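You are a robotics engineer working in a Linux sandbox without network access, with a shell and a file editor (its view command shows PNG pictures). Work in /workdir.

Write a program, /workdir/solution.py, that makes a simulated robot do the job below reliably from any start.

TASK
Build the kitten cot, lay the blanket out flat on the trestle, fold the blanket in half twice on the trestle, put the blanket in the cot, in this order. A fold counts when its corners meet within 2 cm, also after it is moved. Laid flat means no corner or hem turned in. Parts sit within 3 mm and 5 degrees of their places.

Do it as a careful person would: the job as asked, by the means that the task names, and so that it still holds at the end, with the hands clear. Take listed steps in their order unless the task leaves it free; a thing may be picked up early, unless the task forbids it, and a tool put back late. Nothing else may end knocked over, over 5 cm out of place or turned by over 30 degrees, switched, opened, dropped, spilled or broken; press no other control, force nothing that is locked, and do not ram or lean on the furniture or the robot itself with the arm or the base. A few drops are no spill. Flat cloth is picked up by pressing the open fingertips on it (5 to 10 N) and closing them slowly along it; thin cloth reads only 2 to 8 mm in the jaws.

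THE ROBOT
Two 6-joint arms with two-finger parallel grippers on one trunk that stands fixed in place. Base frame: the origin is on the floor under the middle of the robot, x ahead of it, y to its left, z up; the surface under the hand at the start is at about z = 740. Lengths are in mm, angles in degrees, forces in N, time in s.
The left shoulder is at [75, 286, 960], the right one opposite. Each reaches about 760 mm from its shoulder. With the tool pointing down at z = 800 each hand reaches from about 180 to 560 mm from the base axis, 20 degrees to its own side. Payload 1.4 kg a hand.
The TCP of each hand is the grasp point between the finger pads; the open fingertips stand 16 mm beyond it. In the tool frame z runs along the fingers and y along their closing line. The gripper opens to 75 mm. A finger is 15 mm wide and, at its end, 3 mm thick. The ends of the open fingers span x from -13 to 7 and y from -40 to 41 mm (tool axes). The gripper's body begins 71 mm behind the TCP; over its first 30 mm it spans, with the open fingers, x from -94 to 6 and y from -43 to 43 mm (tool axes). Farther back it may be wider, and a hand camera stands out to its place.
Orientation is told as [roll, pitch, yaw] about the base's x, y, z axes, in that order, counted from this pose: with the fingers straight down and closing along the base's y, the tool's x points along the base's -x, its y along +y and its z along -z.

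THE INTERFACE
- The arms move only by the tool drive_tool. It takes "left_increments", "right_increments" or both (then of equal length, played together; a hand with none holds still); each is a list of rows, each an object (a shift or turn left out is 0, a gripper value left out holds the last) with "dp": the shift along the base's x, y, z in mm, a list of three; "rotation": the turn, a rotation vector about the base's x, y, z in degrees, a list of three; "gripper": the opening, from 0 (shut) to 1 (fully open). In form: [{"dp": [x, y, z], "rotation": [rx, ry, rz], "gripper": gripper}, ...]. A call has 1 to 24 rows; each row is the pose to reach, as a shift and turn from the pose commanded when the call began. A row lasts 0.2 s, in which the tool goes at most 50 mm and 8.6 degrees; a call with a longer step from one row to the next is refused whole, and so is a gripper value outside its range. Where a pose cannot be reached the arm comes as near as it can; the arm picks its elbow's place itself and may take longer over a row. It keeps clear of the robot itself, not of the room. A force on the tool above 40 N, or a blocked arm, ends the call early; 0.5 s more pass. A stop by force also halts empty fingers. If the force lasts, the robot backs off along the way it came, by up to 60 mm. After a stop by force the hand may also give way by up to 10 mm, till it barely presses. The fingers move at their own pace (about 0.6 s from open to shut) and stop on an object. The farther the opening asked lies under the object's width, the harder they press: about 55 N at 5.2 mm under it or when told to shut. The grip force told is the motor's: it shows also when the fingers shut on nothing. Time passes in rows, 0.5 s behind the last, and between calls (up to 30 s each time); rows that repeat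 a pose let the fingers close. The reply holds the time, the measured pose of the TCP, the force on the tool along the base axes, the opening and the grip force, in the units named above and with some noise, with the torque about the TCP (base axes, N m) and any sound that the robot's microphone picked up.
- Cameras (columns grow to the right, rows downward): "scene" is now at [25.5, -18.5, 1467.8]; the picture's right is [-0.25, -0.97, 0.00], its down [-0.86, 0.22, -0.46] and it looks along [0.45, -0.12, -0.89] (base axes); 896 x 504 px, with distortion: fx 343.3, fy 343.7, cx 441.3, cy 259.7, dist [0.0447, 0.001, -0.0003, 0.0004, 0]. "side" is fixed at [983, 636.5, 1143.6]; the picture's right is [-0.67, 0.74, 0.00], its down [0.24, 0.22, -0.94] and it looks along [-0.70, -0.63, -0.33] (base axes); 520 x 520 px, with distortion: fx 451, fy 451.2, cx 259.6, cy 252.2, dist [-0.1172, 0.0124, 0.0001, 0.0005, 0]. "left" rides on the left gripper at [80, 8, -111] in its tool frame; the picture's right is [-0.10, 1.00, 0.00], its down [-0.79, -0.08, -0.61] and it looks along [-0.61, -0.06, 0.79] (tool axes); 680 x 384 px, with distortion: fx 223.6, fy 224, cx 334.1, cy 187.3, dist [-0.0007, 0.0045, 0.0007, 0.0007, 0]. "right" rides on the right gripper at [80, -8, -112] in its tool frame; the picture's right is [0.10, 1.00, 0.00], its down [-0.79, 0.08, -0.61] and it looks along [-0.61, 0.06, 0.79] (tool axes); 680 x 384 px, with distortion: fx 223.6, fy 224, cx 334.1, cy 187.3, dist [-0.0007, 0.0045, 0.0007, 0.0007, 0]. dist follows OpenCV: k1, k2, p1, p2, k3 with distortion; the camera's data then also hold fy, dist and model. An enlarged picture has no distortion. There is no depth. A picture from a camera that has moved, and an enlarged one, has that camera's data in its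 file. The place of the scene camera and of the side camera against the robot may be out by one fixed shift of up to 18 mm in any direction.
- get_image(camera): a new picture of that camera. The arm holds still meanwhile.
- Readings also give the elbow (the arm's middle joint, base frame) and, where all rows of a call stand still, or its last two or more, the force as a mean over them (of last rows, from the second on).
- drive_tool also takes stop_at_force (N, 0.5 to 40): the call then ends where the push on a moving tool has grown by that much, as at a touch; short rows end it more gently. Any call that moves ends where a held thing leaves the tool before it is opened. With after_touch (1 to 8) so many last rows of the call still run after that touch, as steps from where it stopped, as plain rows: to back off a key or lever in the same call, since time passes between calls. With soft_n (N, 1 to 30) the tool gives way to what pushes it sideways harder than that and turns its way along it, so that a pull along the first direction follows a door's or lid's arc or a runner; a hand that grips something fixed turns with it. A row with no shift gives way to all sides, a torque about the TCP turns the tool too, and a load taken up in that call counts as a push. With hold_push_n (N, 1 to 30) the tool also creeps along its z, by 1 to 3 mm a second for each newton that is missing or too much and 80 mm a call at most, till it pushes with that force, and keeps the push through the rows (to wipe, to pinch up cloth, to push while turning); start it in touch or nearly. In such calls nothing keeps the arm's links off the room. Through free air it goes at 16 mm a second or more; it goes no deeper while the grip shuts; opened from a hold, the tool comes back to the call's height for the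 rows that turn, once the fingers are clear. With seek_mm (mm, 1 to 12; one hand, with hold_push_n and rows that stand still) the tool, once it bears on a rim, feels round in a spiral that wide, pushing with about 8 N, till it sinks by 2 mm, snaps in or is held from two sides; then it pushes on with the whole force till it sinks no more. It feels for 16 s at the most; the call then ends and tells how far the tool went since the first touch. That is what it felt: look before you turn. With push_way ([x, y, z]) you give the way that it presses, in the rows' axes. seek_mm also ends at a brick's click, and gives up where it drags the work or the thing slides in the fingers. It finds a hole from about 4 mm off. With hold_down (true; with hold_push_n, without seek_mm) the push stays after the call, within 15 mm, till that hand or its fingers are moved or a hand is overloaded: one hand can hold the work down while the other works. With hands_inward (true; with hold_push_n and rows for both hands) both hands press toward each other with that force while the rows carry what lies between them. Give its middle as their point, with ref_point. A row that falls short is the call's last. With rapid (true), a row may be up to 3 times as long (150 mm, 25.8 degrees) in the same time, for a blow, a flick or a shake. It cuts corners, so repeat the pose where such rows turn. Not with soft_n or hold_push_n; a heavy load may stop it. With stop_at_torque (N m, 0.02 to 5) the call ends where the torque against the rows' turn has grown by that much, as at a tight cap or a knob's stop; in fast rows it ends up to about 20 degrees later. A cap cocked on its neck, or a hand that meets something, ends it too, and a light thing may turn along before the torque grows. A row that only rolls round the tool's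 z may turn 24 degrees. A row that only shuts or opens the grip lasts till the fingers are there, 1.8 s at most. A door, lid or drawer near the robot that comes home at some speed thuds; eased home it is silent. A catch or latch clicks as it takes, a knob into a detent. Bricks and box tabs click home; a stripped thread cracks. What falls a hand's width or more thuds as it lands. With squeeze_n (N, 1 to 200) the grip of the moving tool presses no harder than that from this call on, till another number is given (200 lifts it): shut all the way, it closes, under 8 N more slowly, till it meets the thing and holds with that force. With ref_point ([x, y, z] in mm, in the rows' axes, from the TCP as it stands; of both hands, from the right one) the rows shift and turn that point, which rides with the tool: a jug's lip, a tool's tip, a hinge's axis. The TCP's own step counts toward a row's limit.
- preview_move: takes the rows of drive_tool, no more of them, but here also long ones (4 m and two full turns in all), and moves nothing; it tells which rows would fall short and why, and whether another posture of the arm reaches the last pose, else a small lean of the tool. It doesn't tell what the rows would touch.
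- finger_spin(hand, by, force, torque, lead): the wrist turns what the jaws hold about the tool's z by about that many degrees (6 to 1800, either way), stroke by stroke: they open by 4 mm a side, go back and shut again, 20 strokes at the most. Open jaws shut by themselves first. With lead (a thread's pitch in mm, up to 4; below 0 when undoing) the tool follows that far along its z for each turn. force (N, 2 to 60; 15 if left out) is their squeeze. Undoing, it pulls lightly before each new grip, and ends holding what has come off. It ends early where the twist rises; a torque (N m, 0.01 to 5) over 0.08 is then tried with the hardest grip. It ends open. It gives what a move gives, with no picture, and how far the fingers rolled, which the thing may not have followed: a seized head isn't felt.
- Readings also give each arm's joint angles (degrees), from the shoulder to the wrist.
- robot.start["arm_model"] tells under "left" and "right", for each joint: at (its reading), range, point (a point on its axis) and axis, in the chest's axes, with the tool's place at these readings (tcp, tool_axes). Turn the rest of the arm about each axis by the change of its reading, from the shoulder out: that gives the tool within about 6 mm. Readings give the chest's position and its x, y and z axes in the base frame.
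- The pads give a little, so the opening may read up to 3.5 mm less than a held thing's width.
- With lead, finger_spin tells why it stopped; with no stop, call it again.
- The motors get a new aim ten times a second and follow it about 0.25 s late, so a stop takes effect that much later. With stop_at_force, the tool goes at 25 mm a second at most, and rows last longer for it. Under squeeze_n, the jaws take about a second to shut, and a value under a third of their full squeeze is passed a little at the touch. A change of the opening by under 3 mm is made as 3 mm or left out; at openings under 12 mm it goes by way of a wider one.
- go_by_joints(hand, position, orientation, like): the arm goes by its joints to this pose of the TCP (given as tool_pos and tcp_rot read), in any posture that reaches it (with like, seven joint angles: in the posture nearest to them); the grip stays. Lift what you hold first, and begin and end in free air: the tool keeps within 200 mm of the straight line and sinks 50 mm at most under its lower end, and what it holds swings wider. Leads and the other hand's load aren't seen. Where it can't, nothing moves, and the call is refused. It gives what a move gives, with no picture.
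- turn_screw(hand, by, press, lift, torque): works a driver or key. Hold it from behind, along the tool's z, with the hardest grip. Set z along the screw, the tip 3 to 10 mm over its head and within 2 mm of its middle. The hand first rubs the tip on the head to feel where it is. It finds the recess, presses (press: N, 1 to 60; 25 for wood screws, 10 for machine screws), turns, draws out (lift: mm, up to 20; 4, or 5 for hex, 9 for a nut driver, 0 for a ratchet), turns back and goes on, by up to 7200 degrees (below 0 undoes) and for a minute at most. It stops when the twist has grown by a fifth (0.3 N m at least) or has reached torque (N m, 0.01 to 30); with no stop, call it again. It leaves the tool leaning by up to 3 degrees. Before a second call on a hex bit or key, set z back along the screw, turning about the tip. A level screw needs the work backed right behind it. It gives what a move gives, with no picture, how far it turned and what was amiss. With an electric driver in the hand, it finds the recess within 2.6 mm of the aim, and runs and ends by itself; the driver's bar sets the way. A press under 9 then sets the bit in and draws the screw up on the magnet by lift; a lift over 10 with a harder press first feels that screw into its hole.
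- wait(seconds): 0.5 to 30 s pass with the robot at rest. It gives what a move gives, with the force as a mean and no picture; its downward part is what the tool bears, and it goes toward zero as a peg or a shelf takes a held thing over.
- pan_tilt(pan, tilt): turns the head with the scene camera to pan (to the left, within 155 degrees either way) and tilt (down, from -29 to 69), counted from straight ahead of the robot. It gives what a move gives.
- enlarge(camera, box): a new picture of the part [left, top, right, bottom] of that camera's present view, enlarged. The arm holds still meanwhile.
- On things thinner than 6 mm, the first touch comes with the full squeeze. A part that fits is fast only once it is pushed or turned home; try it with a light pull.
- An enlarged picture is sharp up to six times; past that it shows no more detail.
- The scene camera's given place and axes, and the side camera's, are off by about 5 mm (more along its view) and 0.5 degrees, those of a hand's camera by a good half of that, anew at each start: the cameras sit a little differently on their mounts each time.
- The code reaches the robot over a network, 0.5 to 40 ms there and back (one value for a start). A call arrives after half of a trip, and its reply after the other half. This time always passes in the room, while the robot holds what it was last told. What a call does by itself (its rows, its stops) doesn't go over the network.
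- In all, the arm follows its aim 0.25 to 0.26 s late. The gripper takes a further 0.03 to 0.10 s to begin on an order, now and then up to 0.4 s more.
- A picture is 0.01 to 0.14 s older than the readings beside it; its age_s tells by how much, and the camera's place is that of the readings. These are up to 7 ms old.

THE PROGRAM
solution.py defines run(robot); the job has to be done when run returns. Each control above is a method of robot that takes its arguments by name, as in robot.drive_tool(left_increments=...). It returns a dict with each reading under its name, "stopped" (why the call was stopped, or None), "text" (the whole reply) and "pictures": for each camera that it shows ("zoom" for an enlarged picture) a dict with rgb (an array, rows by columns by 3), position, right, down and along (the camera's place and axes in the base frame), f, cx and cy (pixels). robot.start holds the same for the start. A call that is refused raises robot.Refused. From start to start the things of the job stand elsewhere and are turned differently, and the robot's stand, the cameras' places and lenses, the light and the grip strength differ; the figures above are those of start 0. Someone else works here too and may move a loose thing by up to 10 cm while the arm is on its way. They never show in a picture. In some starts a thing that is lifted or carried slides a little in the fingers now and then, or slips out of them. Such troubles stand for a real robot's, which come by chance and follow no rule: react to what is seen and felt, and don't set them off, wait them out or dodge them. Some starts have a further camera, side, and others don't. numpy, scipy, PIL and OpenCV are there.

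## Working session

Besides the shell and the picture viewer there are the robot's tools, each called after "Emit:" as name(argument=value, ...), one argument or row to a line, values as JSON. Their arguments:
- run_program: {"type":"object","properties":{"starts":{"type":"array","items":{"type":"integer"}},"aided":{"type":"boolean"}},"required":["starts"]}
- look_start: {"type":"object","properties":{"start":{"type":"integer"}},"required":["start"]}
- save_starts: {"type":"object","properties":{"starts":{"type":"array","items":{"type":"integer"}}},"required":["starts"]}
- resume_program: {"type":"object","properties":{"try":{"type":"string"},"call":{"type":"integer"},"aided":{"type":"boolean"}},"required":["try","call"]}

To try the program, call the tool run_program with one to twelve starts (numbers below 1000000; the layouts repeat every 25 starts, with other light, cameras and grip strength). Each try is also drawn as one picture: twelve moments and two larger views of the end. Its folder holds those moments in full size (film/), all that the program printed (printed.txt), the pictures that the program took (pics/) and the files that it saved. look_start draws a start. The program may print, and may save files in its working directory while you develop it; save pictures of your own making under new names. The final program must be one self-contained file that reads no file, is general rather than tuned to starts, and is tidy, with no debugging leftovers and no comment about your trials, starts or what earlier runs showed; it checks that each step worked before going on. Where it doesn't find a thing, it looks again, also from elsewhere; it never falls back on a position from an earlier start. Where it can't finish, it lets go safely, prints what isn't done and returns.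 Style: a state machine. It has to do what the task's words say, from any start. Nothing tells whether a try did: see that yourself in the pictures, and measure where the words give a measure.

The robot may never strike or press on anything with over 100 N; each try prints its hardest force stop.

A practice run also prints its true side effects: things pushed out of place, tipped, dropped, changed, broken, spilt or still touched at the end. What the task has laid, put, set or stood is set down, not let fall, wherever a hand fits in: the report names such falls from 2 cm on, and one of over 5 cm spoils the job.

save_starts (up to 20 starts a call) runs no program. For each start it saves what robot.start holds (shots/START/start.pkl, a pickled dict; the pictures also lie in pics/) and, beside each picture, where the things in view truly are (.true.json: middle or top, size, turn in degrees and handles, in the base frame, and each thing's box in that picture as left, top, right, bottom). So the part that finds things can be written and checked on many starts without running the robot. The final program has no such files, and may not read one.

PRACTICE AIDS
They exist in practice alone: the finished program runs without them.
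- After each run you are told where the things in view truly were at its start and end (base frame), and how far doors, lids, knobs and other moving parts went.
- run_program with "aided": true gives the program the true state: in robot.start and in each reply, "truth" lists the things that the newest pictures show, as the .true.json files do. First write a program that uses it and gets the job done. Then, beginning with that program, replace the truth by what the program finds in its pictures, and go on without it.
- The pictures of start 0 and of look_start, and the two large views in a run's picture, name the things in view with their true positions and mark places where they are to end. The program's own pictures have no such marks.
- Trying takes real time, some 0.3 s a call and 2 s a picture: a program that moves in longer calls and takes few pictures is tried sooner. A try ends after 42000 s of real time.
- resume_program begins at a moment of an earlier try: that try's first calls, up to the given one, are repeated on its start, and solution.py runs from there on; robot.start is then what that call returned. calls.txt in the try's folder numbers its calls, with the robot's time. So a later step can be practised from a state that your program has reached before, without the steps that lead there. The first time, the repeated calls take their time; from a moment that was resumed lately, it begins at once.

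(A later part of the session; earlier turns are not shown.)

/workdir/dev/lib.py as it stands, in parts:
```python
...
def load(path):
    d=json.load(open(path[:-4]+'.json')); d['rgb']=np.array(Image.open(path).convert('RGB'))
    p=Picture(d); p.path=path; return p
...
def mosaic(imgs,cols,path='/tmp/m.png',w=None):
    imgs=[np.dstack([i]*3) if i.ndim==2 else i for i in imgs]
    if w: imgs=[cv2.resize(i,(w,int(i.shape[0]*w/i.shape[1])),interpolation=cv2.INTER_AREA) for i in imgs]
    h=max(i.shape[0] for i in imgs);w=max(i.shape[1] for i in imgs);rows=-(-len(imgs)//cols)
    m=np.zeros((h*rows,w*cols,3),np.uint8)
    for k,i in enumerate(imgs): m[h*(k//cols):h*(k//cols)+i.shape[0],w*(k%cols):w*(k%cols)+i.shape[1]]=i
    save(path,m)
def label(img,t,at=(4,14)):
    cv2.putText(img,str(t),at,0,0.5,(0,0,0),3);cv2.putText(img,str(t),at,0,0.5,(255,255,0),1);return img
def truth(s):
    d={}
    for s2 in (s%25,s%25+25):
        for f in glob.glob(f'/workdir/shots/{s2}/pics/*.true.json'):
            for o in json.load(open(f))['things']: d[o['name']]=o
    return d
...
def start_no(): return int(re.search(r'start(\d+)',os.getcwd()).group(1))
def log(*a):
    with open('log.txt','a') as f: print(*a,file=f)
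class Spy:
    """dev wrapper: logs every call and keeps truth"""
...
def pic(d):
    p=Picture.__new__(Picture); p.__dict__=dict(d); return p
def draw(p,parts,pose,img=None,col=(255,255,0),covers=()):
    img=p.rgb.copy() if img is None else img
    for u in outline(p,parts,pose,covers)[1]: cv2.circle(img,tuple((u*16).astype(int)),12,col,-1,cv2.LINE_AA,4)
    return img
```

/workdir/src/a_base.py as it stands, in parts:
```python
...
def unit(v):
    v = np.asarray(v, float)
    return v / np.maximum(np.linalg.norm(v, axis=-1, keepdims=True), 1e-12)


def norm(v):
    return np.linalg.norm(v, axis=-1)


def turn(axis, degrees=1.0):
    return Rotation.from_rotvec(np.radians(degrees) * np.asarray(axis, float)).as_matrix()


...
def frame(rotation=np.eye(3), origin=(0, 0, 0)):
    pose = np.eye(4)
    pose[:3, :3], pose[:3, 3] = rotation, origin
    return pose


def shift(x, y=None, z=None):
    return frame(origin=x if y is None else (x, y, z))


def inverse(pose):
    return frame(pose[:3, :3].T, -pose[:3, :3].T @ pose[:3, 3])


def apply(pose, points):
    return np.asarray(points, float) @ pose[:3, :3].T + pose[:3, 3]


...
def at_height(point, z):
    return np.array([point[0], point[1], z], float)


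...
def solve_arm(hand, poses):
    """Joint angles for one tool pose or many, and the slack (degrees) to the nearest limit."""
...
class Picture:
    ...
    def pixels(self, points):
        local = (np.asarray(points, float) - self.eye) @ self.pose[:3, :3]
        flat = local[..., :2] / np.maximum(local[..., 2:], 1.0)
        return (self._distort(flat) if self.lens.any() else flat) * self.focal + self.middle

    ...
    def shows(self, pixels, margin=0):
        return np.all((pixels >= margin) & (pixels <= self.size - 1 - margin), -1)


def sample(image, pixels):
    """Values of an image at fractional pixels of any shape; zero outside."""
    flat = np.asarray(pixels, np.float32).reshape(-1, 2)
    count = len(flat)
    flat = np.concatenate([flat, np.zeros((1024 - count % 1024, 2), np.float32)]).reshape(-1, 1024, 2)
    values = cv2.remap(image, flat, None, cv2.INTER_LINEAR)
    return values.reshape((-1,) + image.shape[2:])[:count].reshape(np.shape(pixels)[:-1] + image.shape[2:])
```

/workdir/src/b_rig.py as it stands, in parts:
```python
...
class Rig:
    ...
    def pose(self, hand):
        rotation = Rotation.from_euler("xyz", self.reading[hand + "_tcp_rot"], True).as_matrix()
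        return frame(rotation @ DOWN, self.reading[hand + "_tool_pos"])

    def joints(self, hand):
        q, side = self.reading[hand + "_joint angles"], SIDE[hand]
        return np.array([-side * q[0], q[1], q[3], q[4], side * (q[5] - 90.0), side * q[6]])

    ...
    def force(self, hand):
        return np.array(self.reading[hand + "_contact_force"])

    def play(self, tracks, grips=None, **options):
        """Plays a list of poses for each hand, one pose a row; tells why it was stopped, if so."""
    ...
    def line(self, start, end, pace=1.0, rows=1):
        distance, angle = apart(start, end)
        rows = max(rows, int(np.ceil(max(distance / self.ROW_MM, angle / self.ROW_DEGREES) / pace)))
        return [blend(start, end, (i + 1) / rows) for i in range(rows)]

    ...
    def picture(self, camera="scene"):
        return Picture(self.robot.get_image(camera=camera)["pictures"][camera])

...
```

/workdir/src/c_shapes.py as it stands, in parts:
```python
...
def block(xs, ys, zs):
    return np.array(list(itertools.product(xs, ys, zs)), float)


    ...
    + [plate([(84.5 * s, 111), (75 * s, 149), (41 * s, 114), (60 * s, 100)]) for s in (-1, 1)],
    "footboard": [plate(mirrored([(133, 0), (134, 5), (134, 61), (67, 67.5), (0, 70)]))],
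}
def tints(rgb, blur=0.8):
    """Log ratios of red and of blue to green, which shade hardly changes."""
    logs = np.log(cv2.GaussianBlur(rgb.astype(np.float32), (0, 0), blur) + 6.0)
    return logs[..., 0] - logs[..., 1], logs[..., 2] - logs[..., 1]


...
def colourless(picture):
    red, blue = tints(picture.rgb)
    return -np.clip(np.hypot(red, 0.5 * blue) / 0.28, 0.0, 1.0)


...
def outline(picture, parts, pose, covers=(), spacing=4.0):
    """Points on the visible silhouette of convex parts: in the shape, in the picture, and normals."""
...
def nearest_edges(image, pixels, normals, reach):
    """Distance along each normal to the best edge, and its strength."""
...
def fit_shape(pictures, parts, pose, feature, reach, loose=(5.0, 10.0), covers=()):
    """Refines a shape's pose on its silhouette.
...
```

View /tmp/m.png

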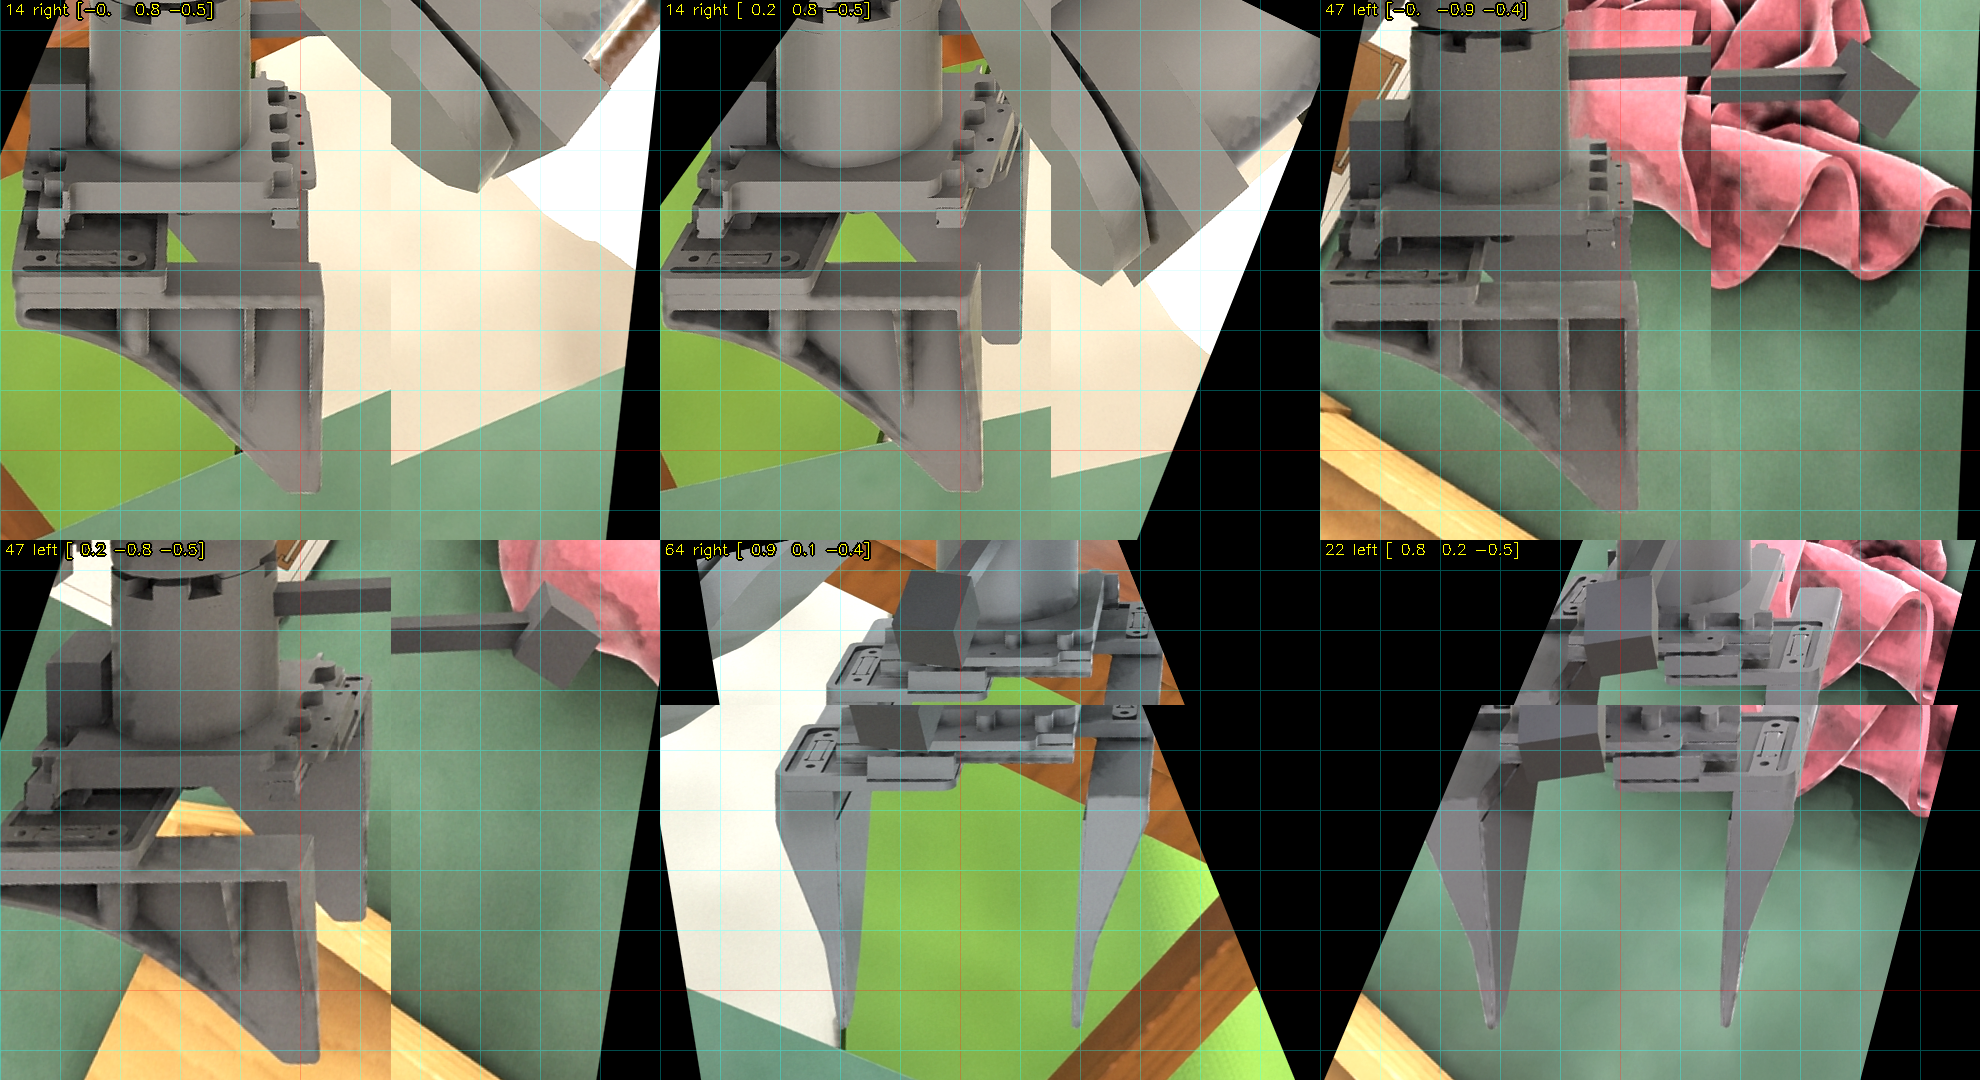

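```bash
cd /workdir; cat > /tmp/d.py <<'E'
import sys; sys.path.insert(0,'/workdir/dev')
from lib import *
V=pickle.load(open('/tmp/views.pkl','rb'))
def shape(h,m):
    x0,x1,x2,x3,xf,t0,t1,t2,t3,yi,cx,cy,cz,sa,sb,sc,b1,b2,b3=m
    lv=[(16,x0,t0,t0),(-12,x1,t1,b1),(-28,x2,t2,b2),(-40,x3,t3,b3)]
    parts=[np.array([p for z,x,t,b in pair for p in ((x,yi,z),(xf,yi,z),(x,yi+b,z),(xf,yi+t,z))])*(1,s,1) for s in (-1,1) for pair in zip(lv,lv[1:])]
    s=SIDE[h]; al=unit([-.61,-.061*s,.79]); rt=unit([-.1*s,.995,0])
    parts.append(block((-sa,sa),(-sb,sb),(-sc,sc))@np.array([rt,np.cross(al,rt),al])+[cx,cy*s,cz])
    return parts
def covers(h,P):
    return [apply(P,c) for c in (block((-98,8),(-62,62),(-78,-55)),block((-98,8),(36,60),(-55,-39)),block((-98,8),(-60,-36),(-55,-39)),block((-92,-10),(-33,33),(-230,-70)),block((-20,72),(-7+5*SIDE[h],7+5*SIDE[h]),(-128,-112)))]
def dark(p):
    return colourless(p)
m=np.array([-4,-32,-55,-85,6,2.5,7,13,18,37.5,86,8.6,-120,13,10,9,5,8,8.])
views=[]
for S,h,pd,P,d,Pr,qc in V:
    p=pic(pd); im=dark(p); views.append([S,h,p,P,im,0,Pr,qc,P])
for it in range(7):
    M=[]
    for v in views:
        S,h,p,P,im=v[:5]
        v[3],v[5]=fit_shape([p],shape(h,m),v[8],lambda _:im,10,(2,5),covers(h,P))
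        if v[5]>.3:
            pts,px,n=outline(p,shape(h,m),v[3],covers(h,v[3]))
            o,s=nearest_edges(im,px,n,4); k=s>.3
            # linear dependence of each sample on the vertices
            A=np.concatenate(shape(h,m)); idx=[]
            E=np.array([(i+8*j,l+8*j) for j in range(7) for i in range(8) for l in range(i)])
            a,b=A[E[:,0]],A[E[:,1]]
            t=np.clip(((pts[k][:,None]-a)*(b-a)).sum(-1)/((b-a)**2).sum(-1),0,1)
            e=np.argmin(norm(a+t[...,None]*(b-a)-pts[k][:,None]),1)
            M.append((h,p,v[3],E[e],t[np.arange(len(e)),e][:,None],(px+o[:,None]*n)[k],n[k]))
    H=np.eye(len(m))*.5;G=np.zeros(len(m))
    for h,p,P,E,t,goal,n in M:
        def f(x):
            A=np.concatenate(shape(h,m+x[6:])); X=A[E[:,0]]*(1-t)+A[E[:,1]]*t
            return ((p.pixels(apply(P@frame(turn(x[:3]),x[3:6]),X))-goal)*n).sum(1)
        r=f(np.zeros(25)); J=np.stack([(f(.01*e)-r)/.01 for e in np.eye(25)],1); W=J.T/(1+r*r)
        A=W@J;b=W@r;A[:6,:6]+=np.diag([4,4,4,.5,.5,.5]); K=A[6:,:6]@np.linalg.inv(A[:6,:6])
        H+=A[6:,6:]-K@A[:6,6:];G+=b[6:]-K@b[:6]
    m=m-1.3*np.linalg.solve(H,G); print(len(M),np.mean([v[5] for v in views]).round(2),m)
pickle.dump([(v[0],v[1],v[3],v[5],v[6],v[7],v[2].eye) for v in views],open('/tmp/fits.pkl','wb'))
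mosaic([label(draw(v[2],shape(v[1],m),v[3],covers=covers(v[1],v[3])),round(v[5],2)) for v in views[::19]],3,w=640)
E
python3 /tmp/d.py
```

```text
81 0.45 [  -5.4  -31.2  -50.4  -84.5    5.8    2.1    7.1   13.4   18.2   37.6   85.7    8.3 -119.8   12.7   10.1    9.4    6.6   10.7    7.5]
85 0.48 [  -6.   -30.8  -47.2  -83.3    5.7    2.     7.1   13.7   18.7   37.7   85.6    8.1 -119.8   12.4   10.1    9.8    7.2   12.7    6.5]
86 0.5 [  -6.2  -30.6  -45.1  -82.2    5.5    2.     7.2   13.9   18.8   37.7   85.7    7.9 -119.9   12.    10.1   10.     7.4   13.9    6.2]
85 0.5 [  -6.2  -30.4  -43.6  -81.6    5.4    2.1    7.3   14.    18.9   37.7   85.9    7.7 -119.9   11.3   10.    10.1    7.5   14.6    6.8]
86 0.53 [  -6.4  -30.3  -42.8  -80.9    5.2    2.1    7.4   14.1   19.1   37.8   86.1    7.7 -119.9   10.9   10.    10.2    7.5   15.     7.1]
86 0.55 [  -6.4  -30.3  -42.4  -80.3    5.1    2.1    7.4   14.2   19.1   37.8   86.2    7.7 -120.    10.7   10.    10.2    7.6   15.2    7.6]
87 0.57 [  -6.5  -30.3  -42.2  -79.5    5.     2.1    7.4   14.2   19.2   37.8   86.4    7.8 -120.1   10.6   10.    10.2    7.6   15.3    8.2]
```

View /tmp/m.png

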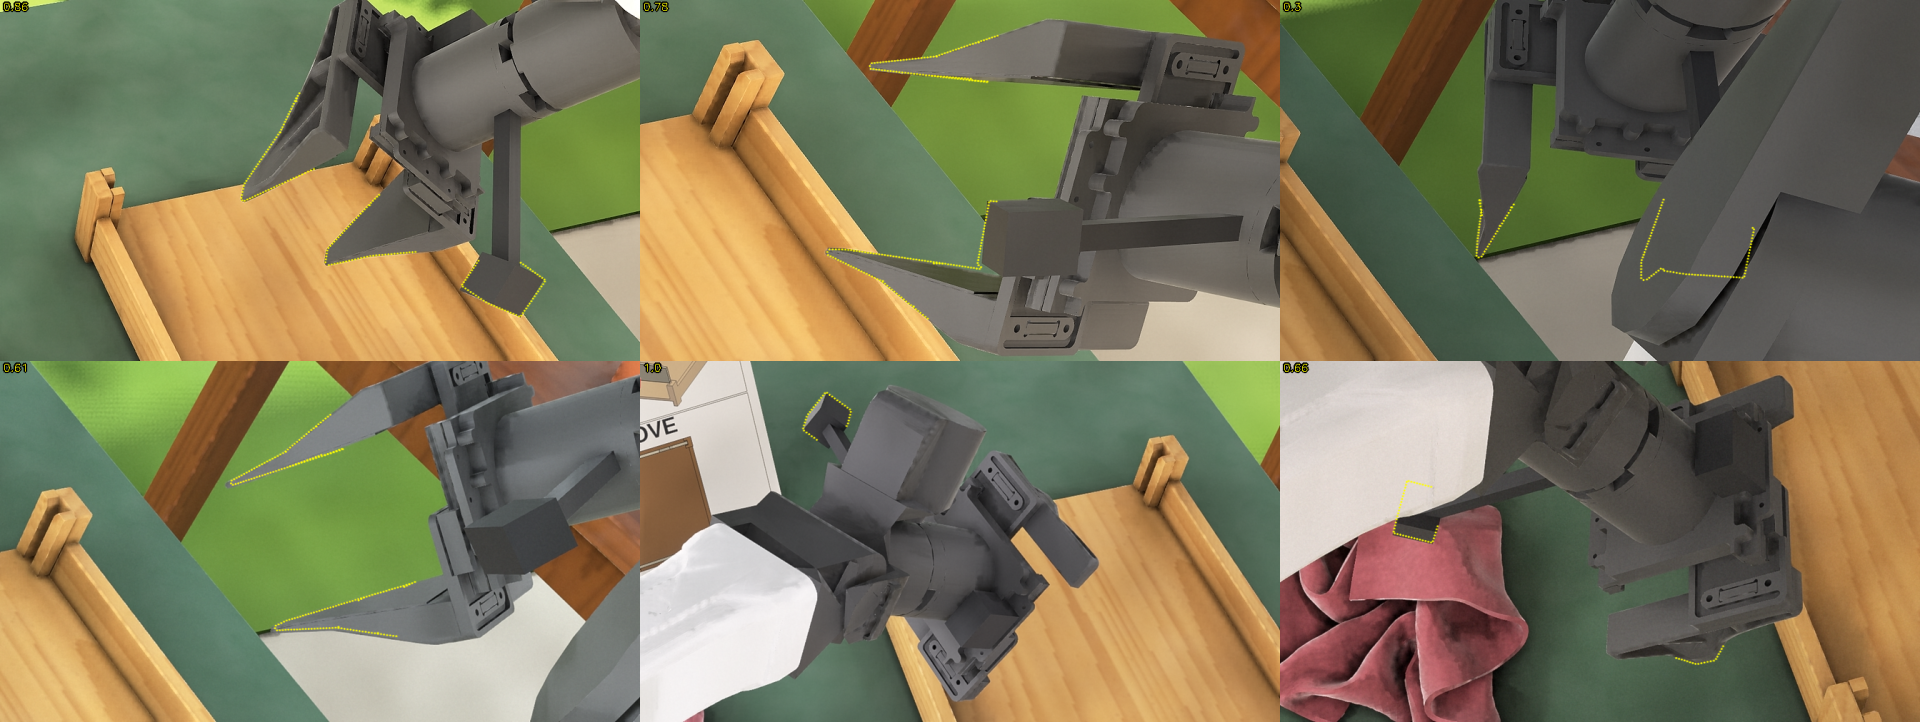

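```bash
cd /workdir; cat > /tmp/e.py <<'E'
import sys; sys.path.insert(0,'/workdir/dev')
from lib import *
np.set_printoptions(precision=2)
rows=[]
for s in range(40):
    p=load(f'shots/{s}/pics/000_scene.png'); T=truth(s); r,b=tints(p.rgb,1.0); f=np.dstack([r,b,p.rgb[...,1]/100.]).astype(np.float32)
    def patch(c,w,h,yaw):
        G=np.mgrid[-w:w:20j,-h:h:20j,0:1].reshape(3,-1).T
        u=p.pixels(G@turn(EZ,yaw).T+c); return sample(f,u[p.shows(u,2)])
    t=patch(T['trestle']['top'],650,330,T['trestle']['yaw']); t=t[t[:,0]<-.2]
    w=patch(T['cot']['top'],120,150,T['cot']['yaw']); w=w[w[:,1]<-.3]
    c=patch(T['blanket']['centre'],60,60,0); c=c[c[:,0]>.2]
    be=patch([135,0,900],15,150,0)
    fb=patch(at_height(T['footboard']['centre'],816),100,25,T['footboard']['yaw']); fb=fb[fb[:,2]>=np.percentile(fb[:,2],93)]
    rows.append(np.r_[np.median(t,0),np.percentile(t[:,0],[10,90]),np.median(w,0),np.median(c,0),np.median(be,0),np.median(fb,0)])
rows=np.array(rows)
print('table(r,b,G) t10 t90 | wood | cloth | beam | board')
for q in (0,10,50,90,100): print(np.nanpercentile(rows,q,0))
for k in (5,8,11,14): print((rows[:,k:k+2]-rows[:,:2]).mean(0),(rows[:,k:k+2]-rows[:,:2]).std(0),rows[:,k:k+2].std(0))
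E
python3 /tmp/e.py
```

```text
numpy/_core/fromnumeric.py:3860: RuntimeWarning: Mean of empty slice.
  return _methods._mean(a, axis=axis, dtype=dtype,
numpy/_core/_methods.py:136: RuntimeWarning: invalid value encountered in divide
  ret = um.true_divide(
Traceback (most recent call last):
  File "/tmp/e.py", line 15, in <module>
    rows.append(np.r_[np.median(t,0),np.percentile(t[:,0],[10,90]),np.median(w,0),np.median(c,0),np.median(be,0),np.median(fb,0)])
                                     ~~~~~~~~~~~~~^^^^^^^^^^^^^^^^
IndexError: index -1 is out of bounds for axis 0 with size 0
```

```bash
cd /workdir; sed -i 's/t=t\[t\[:,0\]<-.2\]/t=t[t[:,0]<np.percentile(t[:,0],45)]/' /tmp/e.py; echo "print(np.c_[np.arange(40),rows][np.argsort(rows[:,0])[[0,1,2,-3,-2,-1]]])" >> /tmp/e.py; python3 /tmp/e.py 2>/dev/null
```

```text
table(r,b,G) t10 t90 | wood | cloth | beam | board
[-0.32 -0.29  0.75 -0.34 -0.3   0.23 -0.63  0.98  0.42 -0.05  0.55 -0.08 -0.09  0.39 -0.04 -0.17  1.68]
[-0.28 -0.23  0.86 -0.3  -0.26  0.26 -0.57  1.07  0.5   0.01  0.57 -0.04 -0.03  0.44 -0.01 -0.12  1.82]
[-0.24 -0.19  1.02 -0.26 -0.21  0.3  -0.51  1.21  0.54  0.05  0.63 -0.    0.02  0.49  0.02 -0.08  2.06]
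[-0.21 -0.15  1.33 -0.23 -0.08  0.34 -0.46  1.37  0.59  0.1   0.75  0.03  0.07  0.55  0.05 -0.03  2.27]
[-0.13 -0.13  1.56 -0.18  0.05  0.37 -0.44  1.9   0.64  0.12  1.06  0.08  0.08  0.79  0.08  0.01  2.55]
[ 0.54 -0.33] [0.02 0.01] [0.03 0.04]
[0.78 0.24] [0.02 0.01] [0.04 0.04]
[0.24 0.21] [0.01 0.01] [0.03 0.04]
[0.26 0.11] [0.02 0.02] [0.02 0.04]
[[32.   -0.32 -0.14  0.95 -0.34 -0.3   0.23 -0.45  1.25  0.42  0.1   0.65 -0.08  0.07  0.49 -0.04 -0.04  1.94]
 [33.   -0.3  -0.15  0.92 -0.32 -0.27  0.25 -0.45  1.25  0.5   0.11  0.63 -0.06  0.07  0.48 -0.03  0.01  2.1 ]
 [ 6.   -0.29 -0.15  0.76 -0.31 -0.27  0.26 -0.46  1.01  0.53  0.11  0.57 -0.04  0.08  0.39 -0.01 -0.05  1.73]
 [ 2.   -0.16 -0.29  1.03 -0.18 -0.14  0.37 -0.63  1.25  0.64 -0.05  0.73  0.08 -0.09  0.51  0.08 -0.17  2.04]
 [ 0.   -0.15 -0.22  1.03 -0.19  0.05  0.36 -0.56  1.3   0.63  0.    0.71  0.07 -0.04  0.54  0.08 -0.13  2.13]
 [16.   -0.13 -0.19  1.37 -0.21  0.05  0.34 -0.53  1.16  0.63  0.04  0.72  0.04 -0.01  0.47  0.06 -0.09  2.07]]
```

```bash
cd /workdir; cat > /tmp/f.py <<'E'
import sys; sys.path.insert(0,'/workdir/dev')
from lib import *
OUT={'headboard':[(134,0),(134,61),(84.5,111),(75,149),(41,114),(0,115.5)],'footboard':[(134,0),(134,61),(67,67.5),(0,70)]}
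def grasps(n):
    o=np.array(OUT[n]+[(-x,z) for x,z in OUT[n][-2::-1]],np.float32)
    rim=np.concatenate([np.linspace(a,b,12) for a,b in zip(o,np.roll(o,-1,0))]); rim=np.c_[rim[:,0],0*rim[:,0],rim[:,1]]
    fing=np.array([(6,0,z) for z in range(-70,17,8)]+[(-6,0,16),(-18,0,2),(-30,0,-12),(-50,0,-28),(-70,0,-36),(-94,0,-42),(-94,0,-70)])
    G=[]
    for x in range(-120,121,5):
      for z in range(30,125,5):
        d=cv2.pointPolygonTest(o,(x,z),True)
        if not 8<d<25: continue
        for th in range(-100,101,10):
          for f in (0,180):
            P=frame(turn(EY,th)@turn(EZ,f)@DOWN,(x,0,z)); l=apply(inverse(P),rim)
            if (l[(l[:,0]<20)&(l[:,0]>-105),2]<-50).any(): continue
            w=apply(P,fing)
            if ((np.abs(w[:,0])>120)&(w[:,2]<62)).any() or w[:,2].min()<5: continue
            G.append((P,(x,z,th,f)))
    return G
G={n:grasps(n) for n in OUT}
for s in (0,1,2,3,5,6,8,19,10):
    T=truth(s); C=frame(turn(EZ,T['cot']['yaw']),at_height(T['cot']['top'],740))
    for n,sy in (('headboard',1),('footboard',-1)):
        P=np.array([g[0] for g in G[n]]); B=frame(turn(EZ,T[n]['yaw']),at_height(T[n]['centre'],746)); o=f'{s} {n[:4]} '
        for h in HANDS:
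            pl=np.min([solve_arm(h,C@shift(0,sy*172,28+dz)@P)[1] for dz in (0,70)],0)
            pk=np.min([solve_arm(h,shift(0,0,dz)@B@P)[1] for dz in (0,50)],0)
            o+=f'| {h[0]} place {pl.max():4.0f} {G[n][pl.argmax()][1]} pick {pk.max():4.0f} both {np.minimum(pl,pk).max():4.0f} '
        print(o)
E
python3 /tmp/f.py
```

```text
0 head | l place  -31 (-110, 70, -90, 0) pick   53 both  -43 | r place   13 (70, 120, -70, 0) pick   27 both   -5 
0 foot | l place   42 (-85, 55, -70, 0) pick   60 both    7 | r place   43 (100, 45, -10, 0) pick   38 both   17 
1 head | l place  -66 (-110, 70, -90, 0) pick   70 both  -66 | r place   -6 (70, 120, -70, 0) pick   28 both  -19 
1 foot | l place   11 (-85, 55, -70, 0) pick   71 both   11 | r place   51 (95, 40, -20, 0) pick   29 both   13 
2 head | l place -101 (-110, 70, -90, 0) pick   61 both -101 | r place  -30 (65, 120, -70, 0) pick   34 both  -30 
2 foot | l place  -22 (-85, 55, -70, 0) pick   67 both  -22 | r place   57 (95, 40, -30, 0) pick   44 both   33 
3 head | l place   31 (-110, 70, -90, 0) pick   55 both    9 | r place -144 (70, 120, -70, 0) pick  -51 both -144 
3 foot | l place   67 (-105, 55, -50, 0) pick   59 both   16 | r place   25 (15, 60, -60, 0) pick  -51 both  -51 
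5 head | l place  -34 (-110, 70, -90, 0) pick   63 both  -37 | r place  -19 (75, 110, -60, 0) pick   33 both  -26 
5 foot | l place   54 (-85, 55, -70, 0) pick   71 both   23 | r place   41 (100, 45, -10, 0) pick   37 both   -3 
6 head | l place   13 (-110, 70, -90, 0) pick   53 both  -15 | r place -109 (-75, 115, -90, 0) pick  -14 both -109 
6 foot | l place   56 (-95, 55, -60, 0) pick   60 both    5 | r place   25 (-40, 55, -60, 0) pick  -25 both  -25 
8 head | l place   13 (-110, 70, -90, 0) pick   59 both    7 | r place -109 (-75, 115, -90, 0) pick -132 both -132 
8 foot | l place   56 (-95, 55, -60, 0) pick   62 both   29 | r place   25 (-40, 55, -60, 0) pick -128 both -128 
19 head | l place -139 (-110, 70, -90, 0) pick   61 both -139 | r place   14 (-90, 70, -80, 0) pick  -39 both  -39 
19 foot | l place  -84 (-85, 55, -70, 0) pick   69 both  -84 | r place   69 (65, 45, -40, 0) pick   -9 both   -9 
10 head | l place  -31 (-110, 70, -90, 0) pick   69 both  -33 | r place   13 (70, 120, -70, 0) pick  -98 both  -98 
10 foot | l place   42 (-85, 55, -70, 0) pick   71 both   19 | r place   43 (100, 45, -10, 0) pick  -99 both  -99 
```

```bash
cd /workdir; cat > solution.py <<'E'
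import sys; sys.path.insert(0,'/workdir/dev')
from lib import *
def st(g,h,tag=''): log(g.robot.n,round(g.reading['t'],1),tag,g.pose(h)[:3,3],'lag',g.aim[h][:3,3]-g.pose(h)[:3,3],solve_arm(h,g.aim[h])[0]-g.joints(h),'F',g.force(h),'gap',g.gap(h),g.reading[h+'_grasp_force'])
def go(g,goals,grips=None,pace=1.0):
    g.play({h:g.line(g.aim[h],p,pace) for h,p in goals.items()},grips)
def run(robot):
    robot=Spy(robot); g=Rig(robot); T=robot.T; S=start_no(); h='right'
    c=np.array(T['cot']['top'])
    p=c+[-80,141,0]
    go(g,{h:frame(DOWN,at_height(p,900))})
    go(g,{h:frame(DOWN,at_height(p,795))},pace=.5); st(g,h)
    go(g,{h:g.aim[h]},{h:0}); st(g,h)
    for d in (10,20,30,45,60):
        go(g,{h:frame(DOWN,at_height(p+[0,-d,0],795))},pace=.3); st(g,h,d); g.picture(); g.picture('side'); log(T['cot'],T.get('kitten cot'))
    go(g,{h:g.pose(h)});go(g,{h:g.aim[h]},{h:75})
    go(g,{h:frame(DOWN,at_height(p,900))})
    p=np.array([300,-240,0.])
    go(g,{h:frame(DOWN,at_height(p,900))})
    for z in (770,760,750,740,730,720):
        go(g,{h:frame(DOWN,at_height(p,z))},pace=.5); st(g,h,z)
E
```

```text
(no output)
```

Emit:
run_program(
  starts=[1],
  aided=true,
)

```text
start 1: the program ran to its end; ended at 18 s after 28 calls; force stops 0; side effects: none; picture: runs/007_start1/film.png
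truly, at the start (base frame, mm): headboard middle [470.0, 336.0, 820.0], turned 25.0 degrees; footboard middle [492.0, 290.0, 781.0], turned 25.0 degrees; blanket middle [458.0, -65.0, 763.0], its own corners [[430.0, 16.0, 743.0], [577.0, 16.0, 752.0], [407.0, -172.0, 749.0], [282.0, -104.0, 743.0]], 25% lying open; trestle top [580.0, -50.0, 740.0], turned -90.0 degrees; cot top [435.0, -470.0, 768.0], turned -90.0 degrees; board rack middle [481.0, 313.0, 753.0], turned 25.0 degrees; kitten cot middle [435.0, -470.0, 782.0], turned -90.0 degrees
truly, at the end (base frame, mm): headboard middle [470.0, 336.0, 820.0], turned 25.0 degrees; footboard middle [492.0, 290.0, 781.0], turned 25.0 degrees; blanket middle [458.0, -65.0, 763.0], its own corners [[430.0, 16.0, 743.0], [577.0, 16.0, 752.0], [407.0, -172.0, 749.0], [282.0, -104.0, 743.0]], 25% lying open; trestle top [580.0, -50.0, 740.0], turned -90.0 degrees; cot top [439.0, -519.0, 768.0], turned -87.0 degrees; kitten cot middle [439.0, -519.0, 782.0], turned -87.0 degrees; board rack middle [481.0, 313.0, 753.0], turned 25.0 degrees
```

```bash
cd /workdir; sed -E "s/'size[^]]*\]//g" runs/007_start1/log.txt
```

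```text
2 2.9  [ 355.2 -328.7  797.3] lag [-0.2 -0.3 -2.3] [ 0.   0.5 -0.1 -0.1  0.1  0.2] F [-1.1  0.3  1. ] gap 74.9 0.0
3 4.4  [ 354. -329.  796.] lag [ 1.  0. -1.] [ 0.   0.3 -0.3  0.1  0.5  1.3] F [2.1 1.  0.2] gap 11.8 56.1
4 5.1 10 [ 353.  -336.1  795.9] lag [ 2.  -2.9 -0.9] [-0.5  0.5 -0.6  0.1  0.5  1.7] F [-0.3  2.1 -0.2] gap 11.8 55.9
{'name': 'cot', 'top': [435.0, -474.0, 768.0], , 'yaw': -89.0} {'name': 'kitten cot', 'centre': [435.0, -474.0, 783.0], , 'yaw': -89.0, 'tilt': 0, 'foot_top_z': [740.0, 825.0]}
7 5.8 20 [ 351.8 -346.9  795.9] lag [ 3.2 -2.1 -0.9] [-0.4  0.4 -0.5 -0.2  0.5  0.9] F [-6.2  5.7  2.5] gap 12.2 55.8
{'name': 'cot', 'top': [436.0, -483.0, 768.0], , 'yaw': -89.0} {'name': 'kitten cot', 'centre': [436.0, -483.0, 783.0], , 'yaw': -89.0, 'tilt': 0, 'foot_top_z': [740.0, 825.0]}
10 6.6 30 [ 352.3 -355.4  796. ] lag [ 2.7 -3.6 -1. ] [-0.7  0.5 -0.6 -0.2  0.5  0.9] F [-2.5  3.3 -0.4] gap 12.2 55.7
{'name': 'cot', 'top': [438.0, -491.0, 768.0], , 'yaw': -88.0} {'name': 'kitten cot', 'centre': [438.0, -491.0, 783.0], , 'yaw': -88.0, 'tilt': 0, 'foot_top_z': [740.0, 825.0]}
13 7.5 45 [ 351.8 -369.8  796.1] lag [ 3.2 -4.2 -1.1] [-0.8  0.5 -0.7 -0.2  0.4  0.4] F [-1.9  4.   1.3] gap 12.2 55.8
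{'name': 'cot', 'top': [439.0, -503.0, 768.0], , 'yaw': -88.0} {'name': 'kitten cot', 'centre': [439.0, -503.0, 782.0], , 'yaw': -88.0, 'tilt': 0, 'foot_top_z': [740.0, 825.0]}
16 8.5 60 [ 350.8 -384.8  796.3] lag [ 4.2 -4.2 -1.3] [-0.7  0.6 -0.8 -0.4  0.3  0. ] F [-4.7  5.2 -0.3] gap 12.2 56.0
{'name': 'cot', 'top': [439.0, -518.0, 768.0], , 'yaw': -87.0} {'name': 'kitten cot', 'centre': [439.0, -518.0, 783.0], , 'yaw': -87.0, 'tilt': 0, 'foot_top_z': [740.0, 825.0]}
23 14.3 770 [ 301.9 -239.6  772.6] lag [-1.9 -0.4 -2.6] [ 0.1  0.3  0.5 -0.6 -0.2 -0.1] F [-0.2  1.1  1.3] gap 74.9 0.0
24 15.0 760 [ 300.8 -239.8  762.6] lag [-0.8 -0.2 -2.6] [ 0.1  0.3  0.3 -0.7 -0.2 -0.1] F [ 0.  -0.3  0.6] gap 74.9 0.1
25 15.7 750 [ 301.  -239.5  754.6] lag [-1.  -0.5 -4.6] [ 0.   0.8  0.3 -1.1 -0.2 -0.1] F [0.6 0.8 6. ] gap 74.9 0.0
26 16.4 740 [ 300.9 -239.7  753.8] lag [ -0.9  -0.3 -13.8] [ 0.   2.7  0.6 -3.1 -0.1 -0. ] F [-3.5 -0.4 13.7] gap 74.9 0.0
27 17.2 730 [ 300.7 -239.3  752.6] lag [ -0.7  -0.7 -22.6] [-0.2  4.3  0.9 -5.3  0.1  0.2] F [-3.3  0.1 24. ] gap 74.9 0.1
28 17.9 720 [ 301.4 -240.1  752. ] lag [ -1.4   0.1 -32. ] [ 0.   5.4  2.2 -8.7 -0.1 -0. ] F [-1.7 -1.2 30. ] gap 74.9 0.0
```

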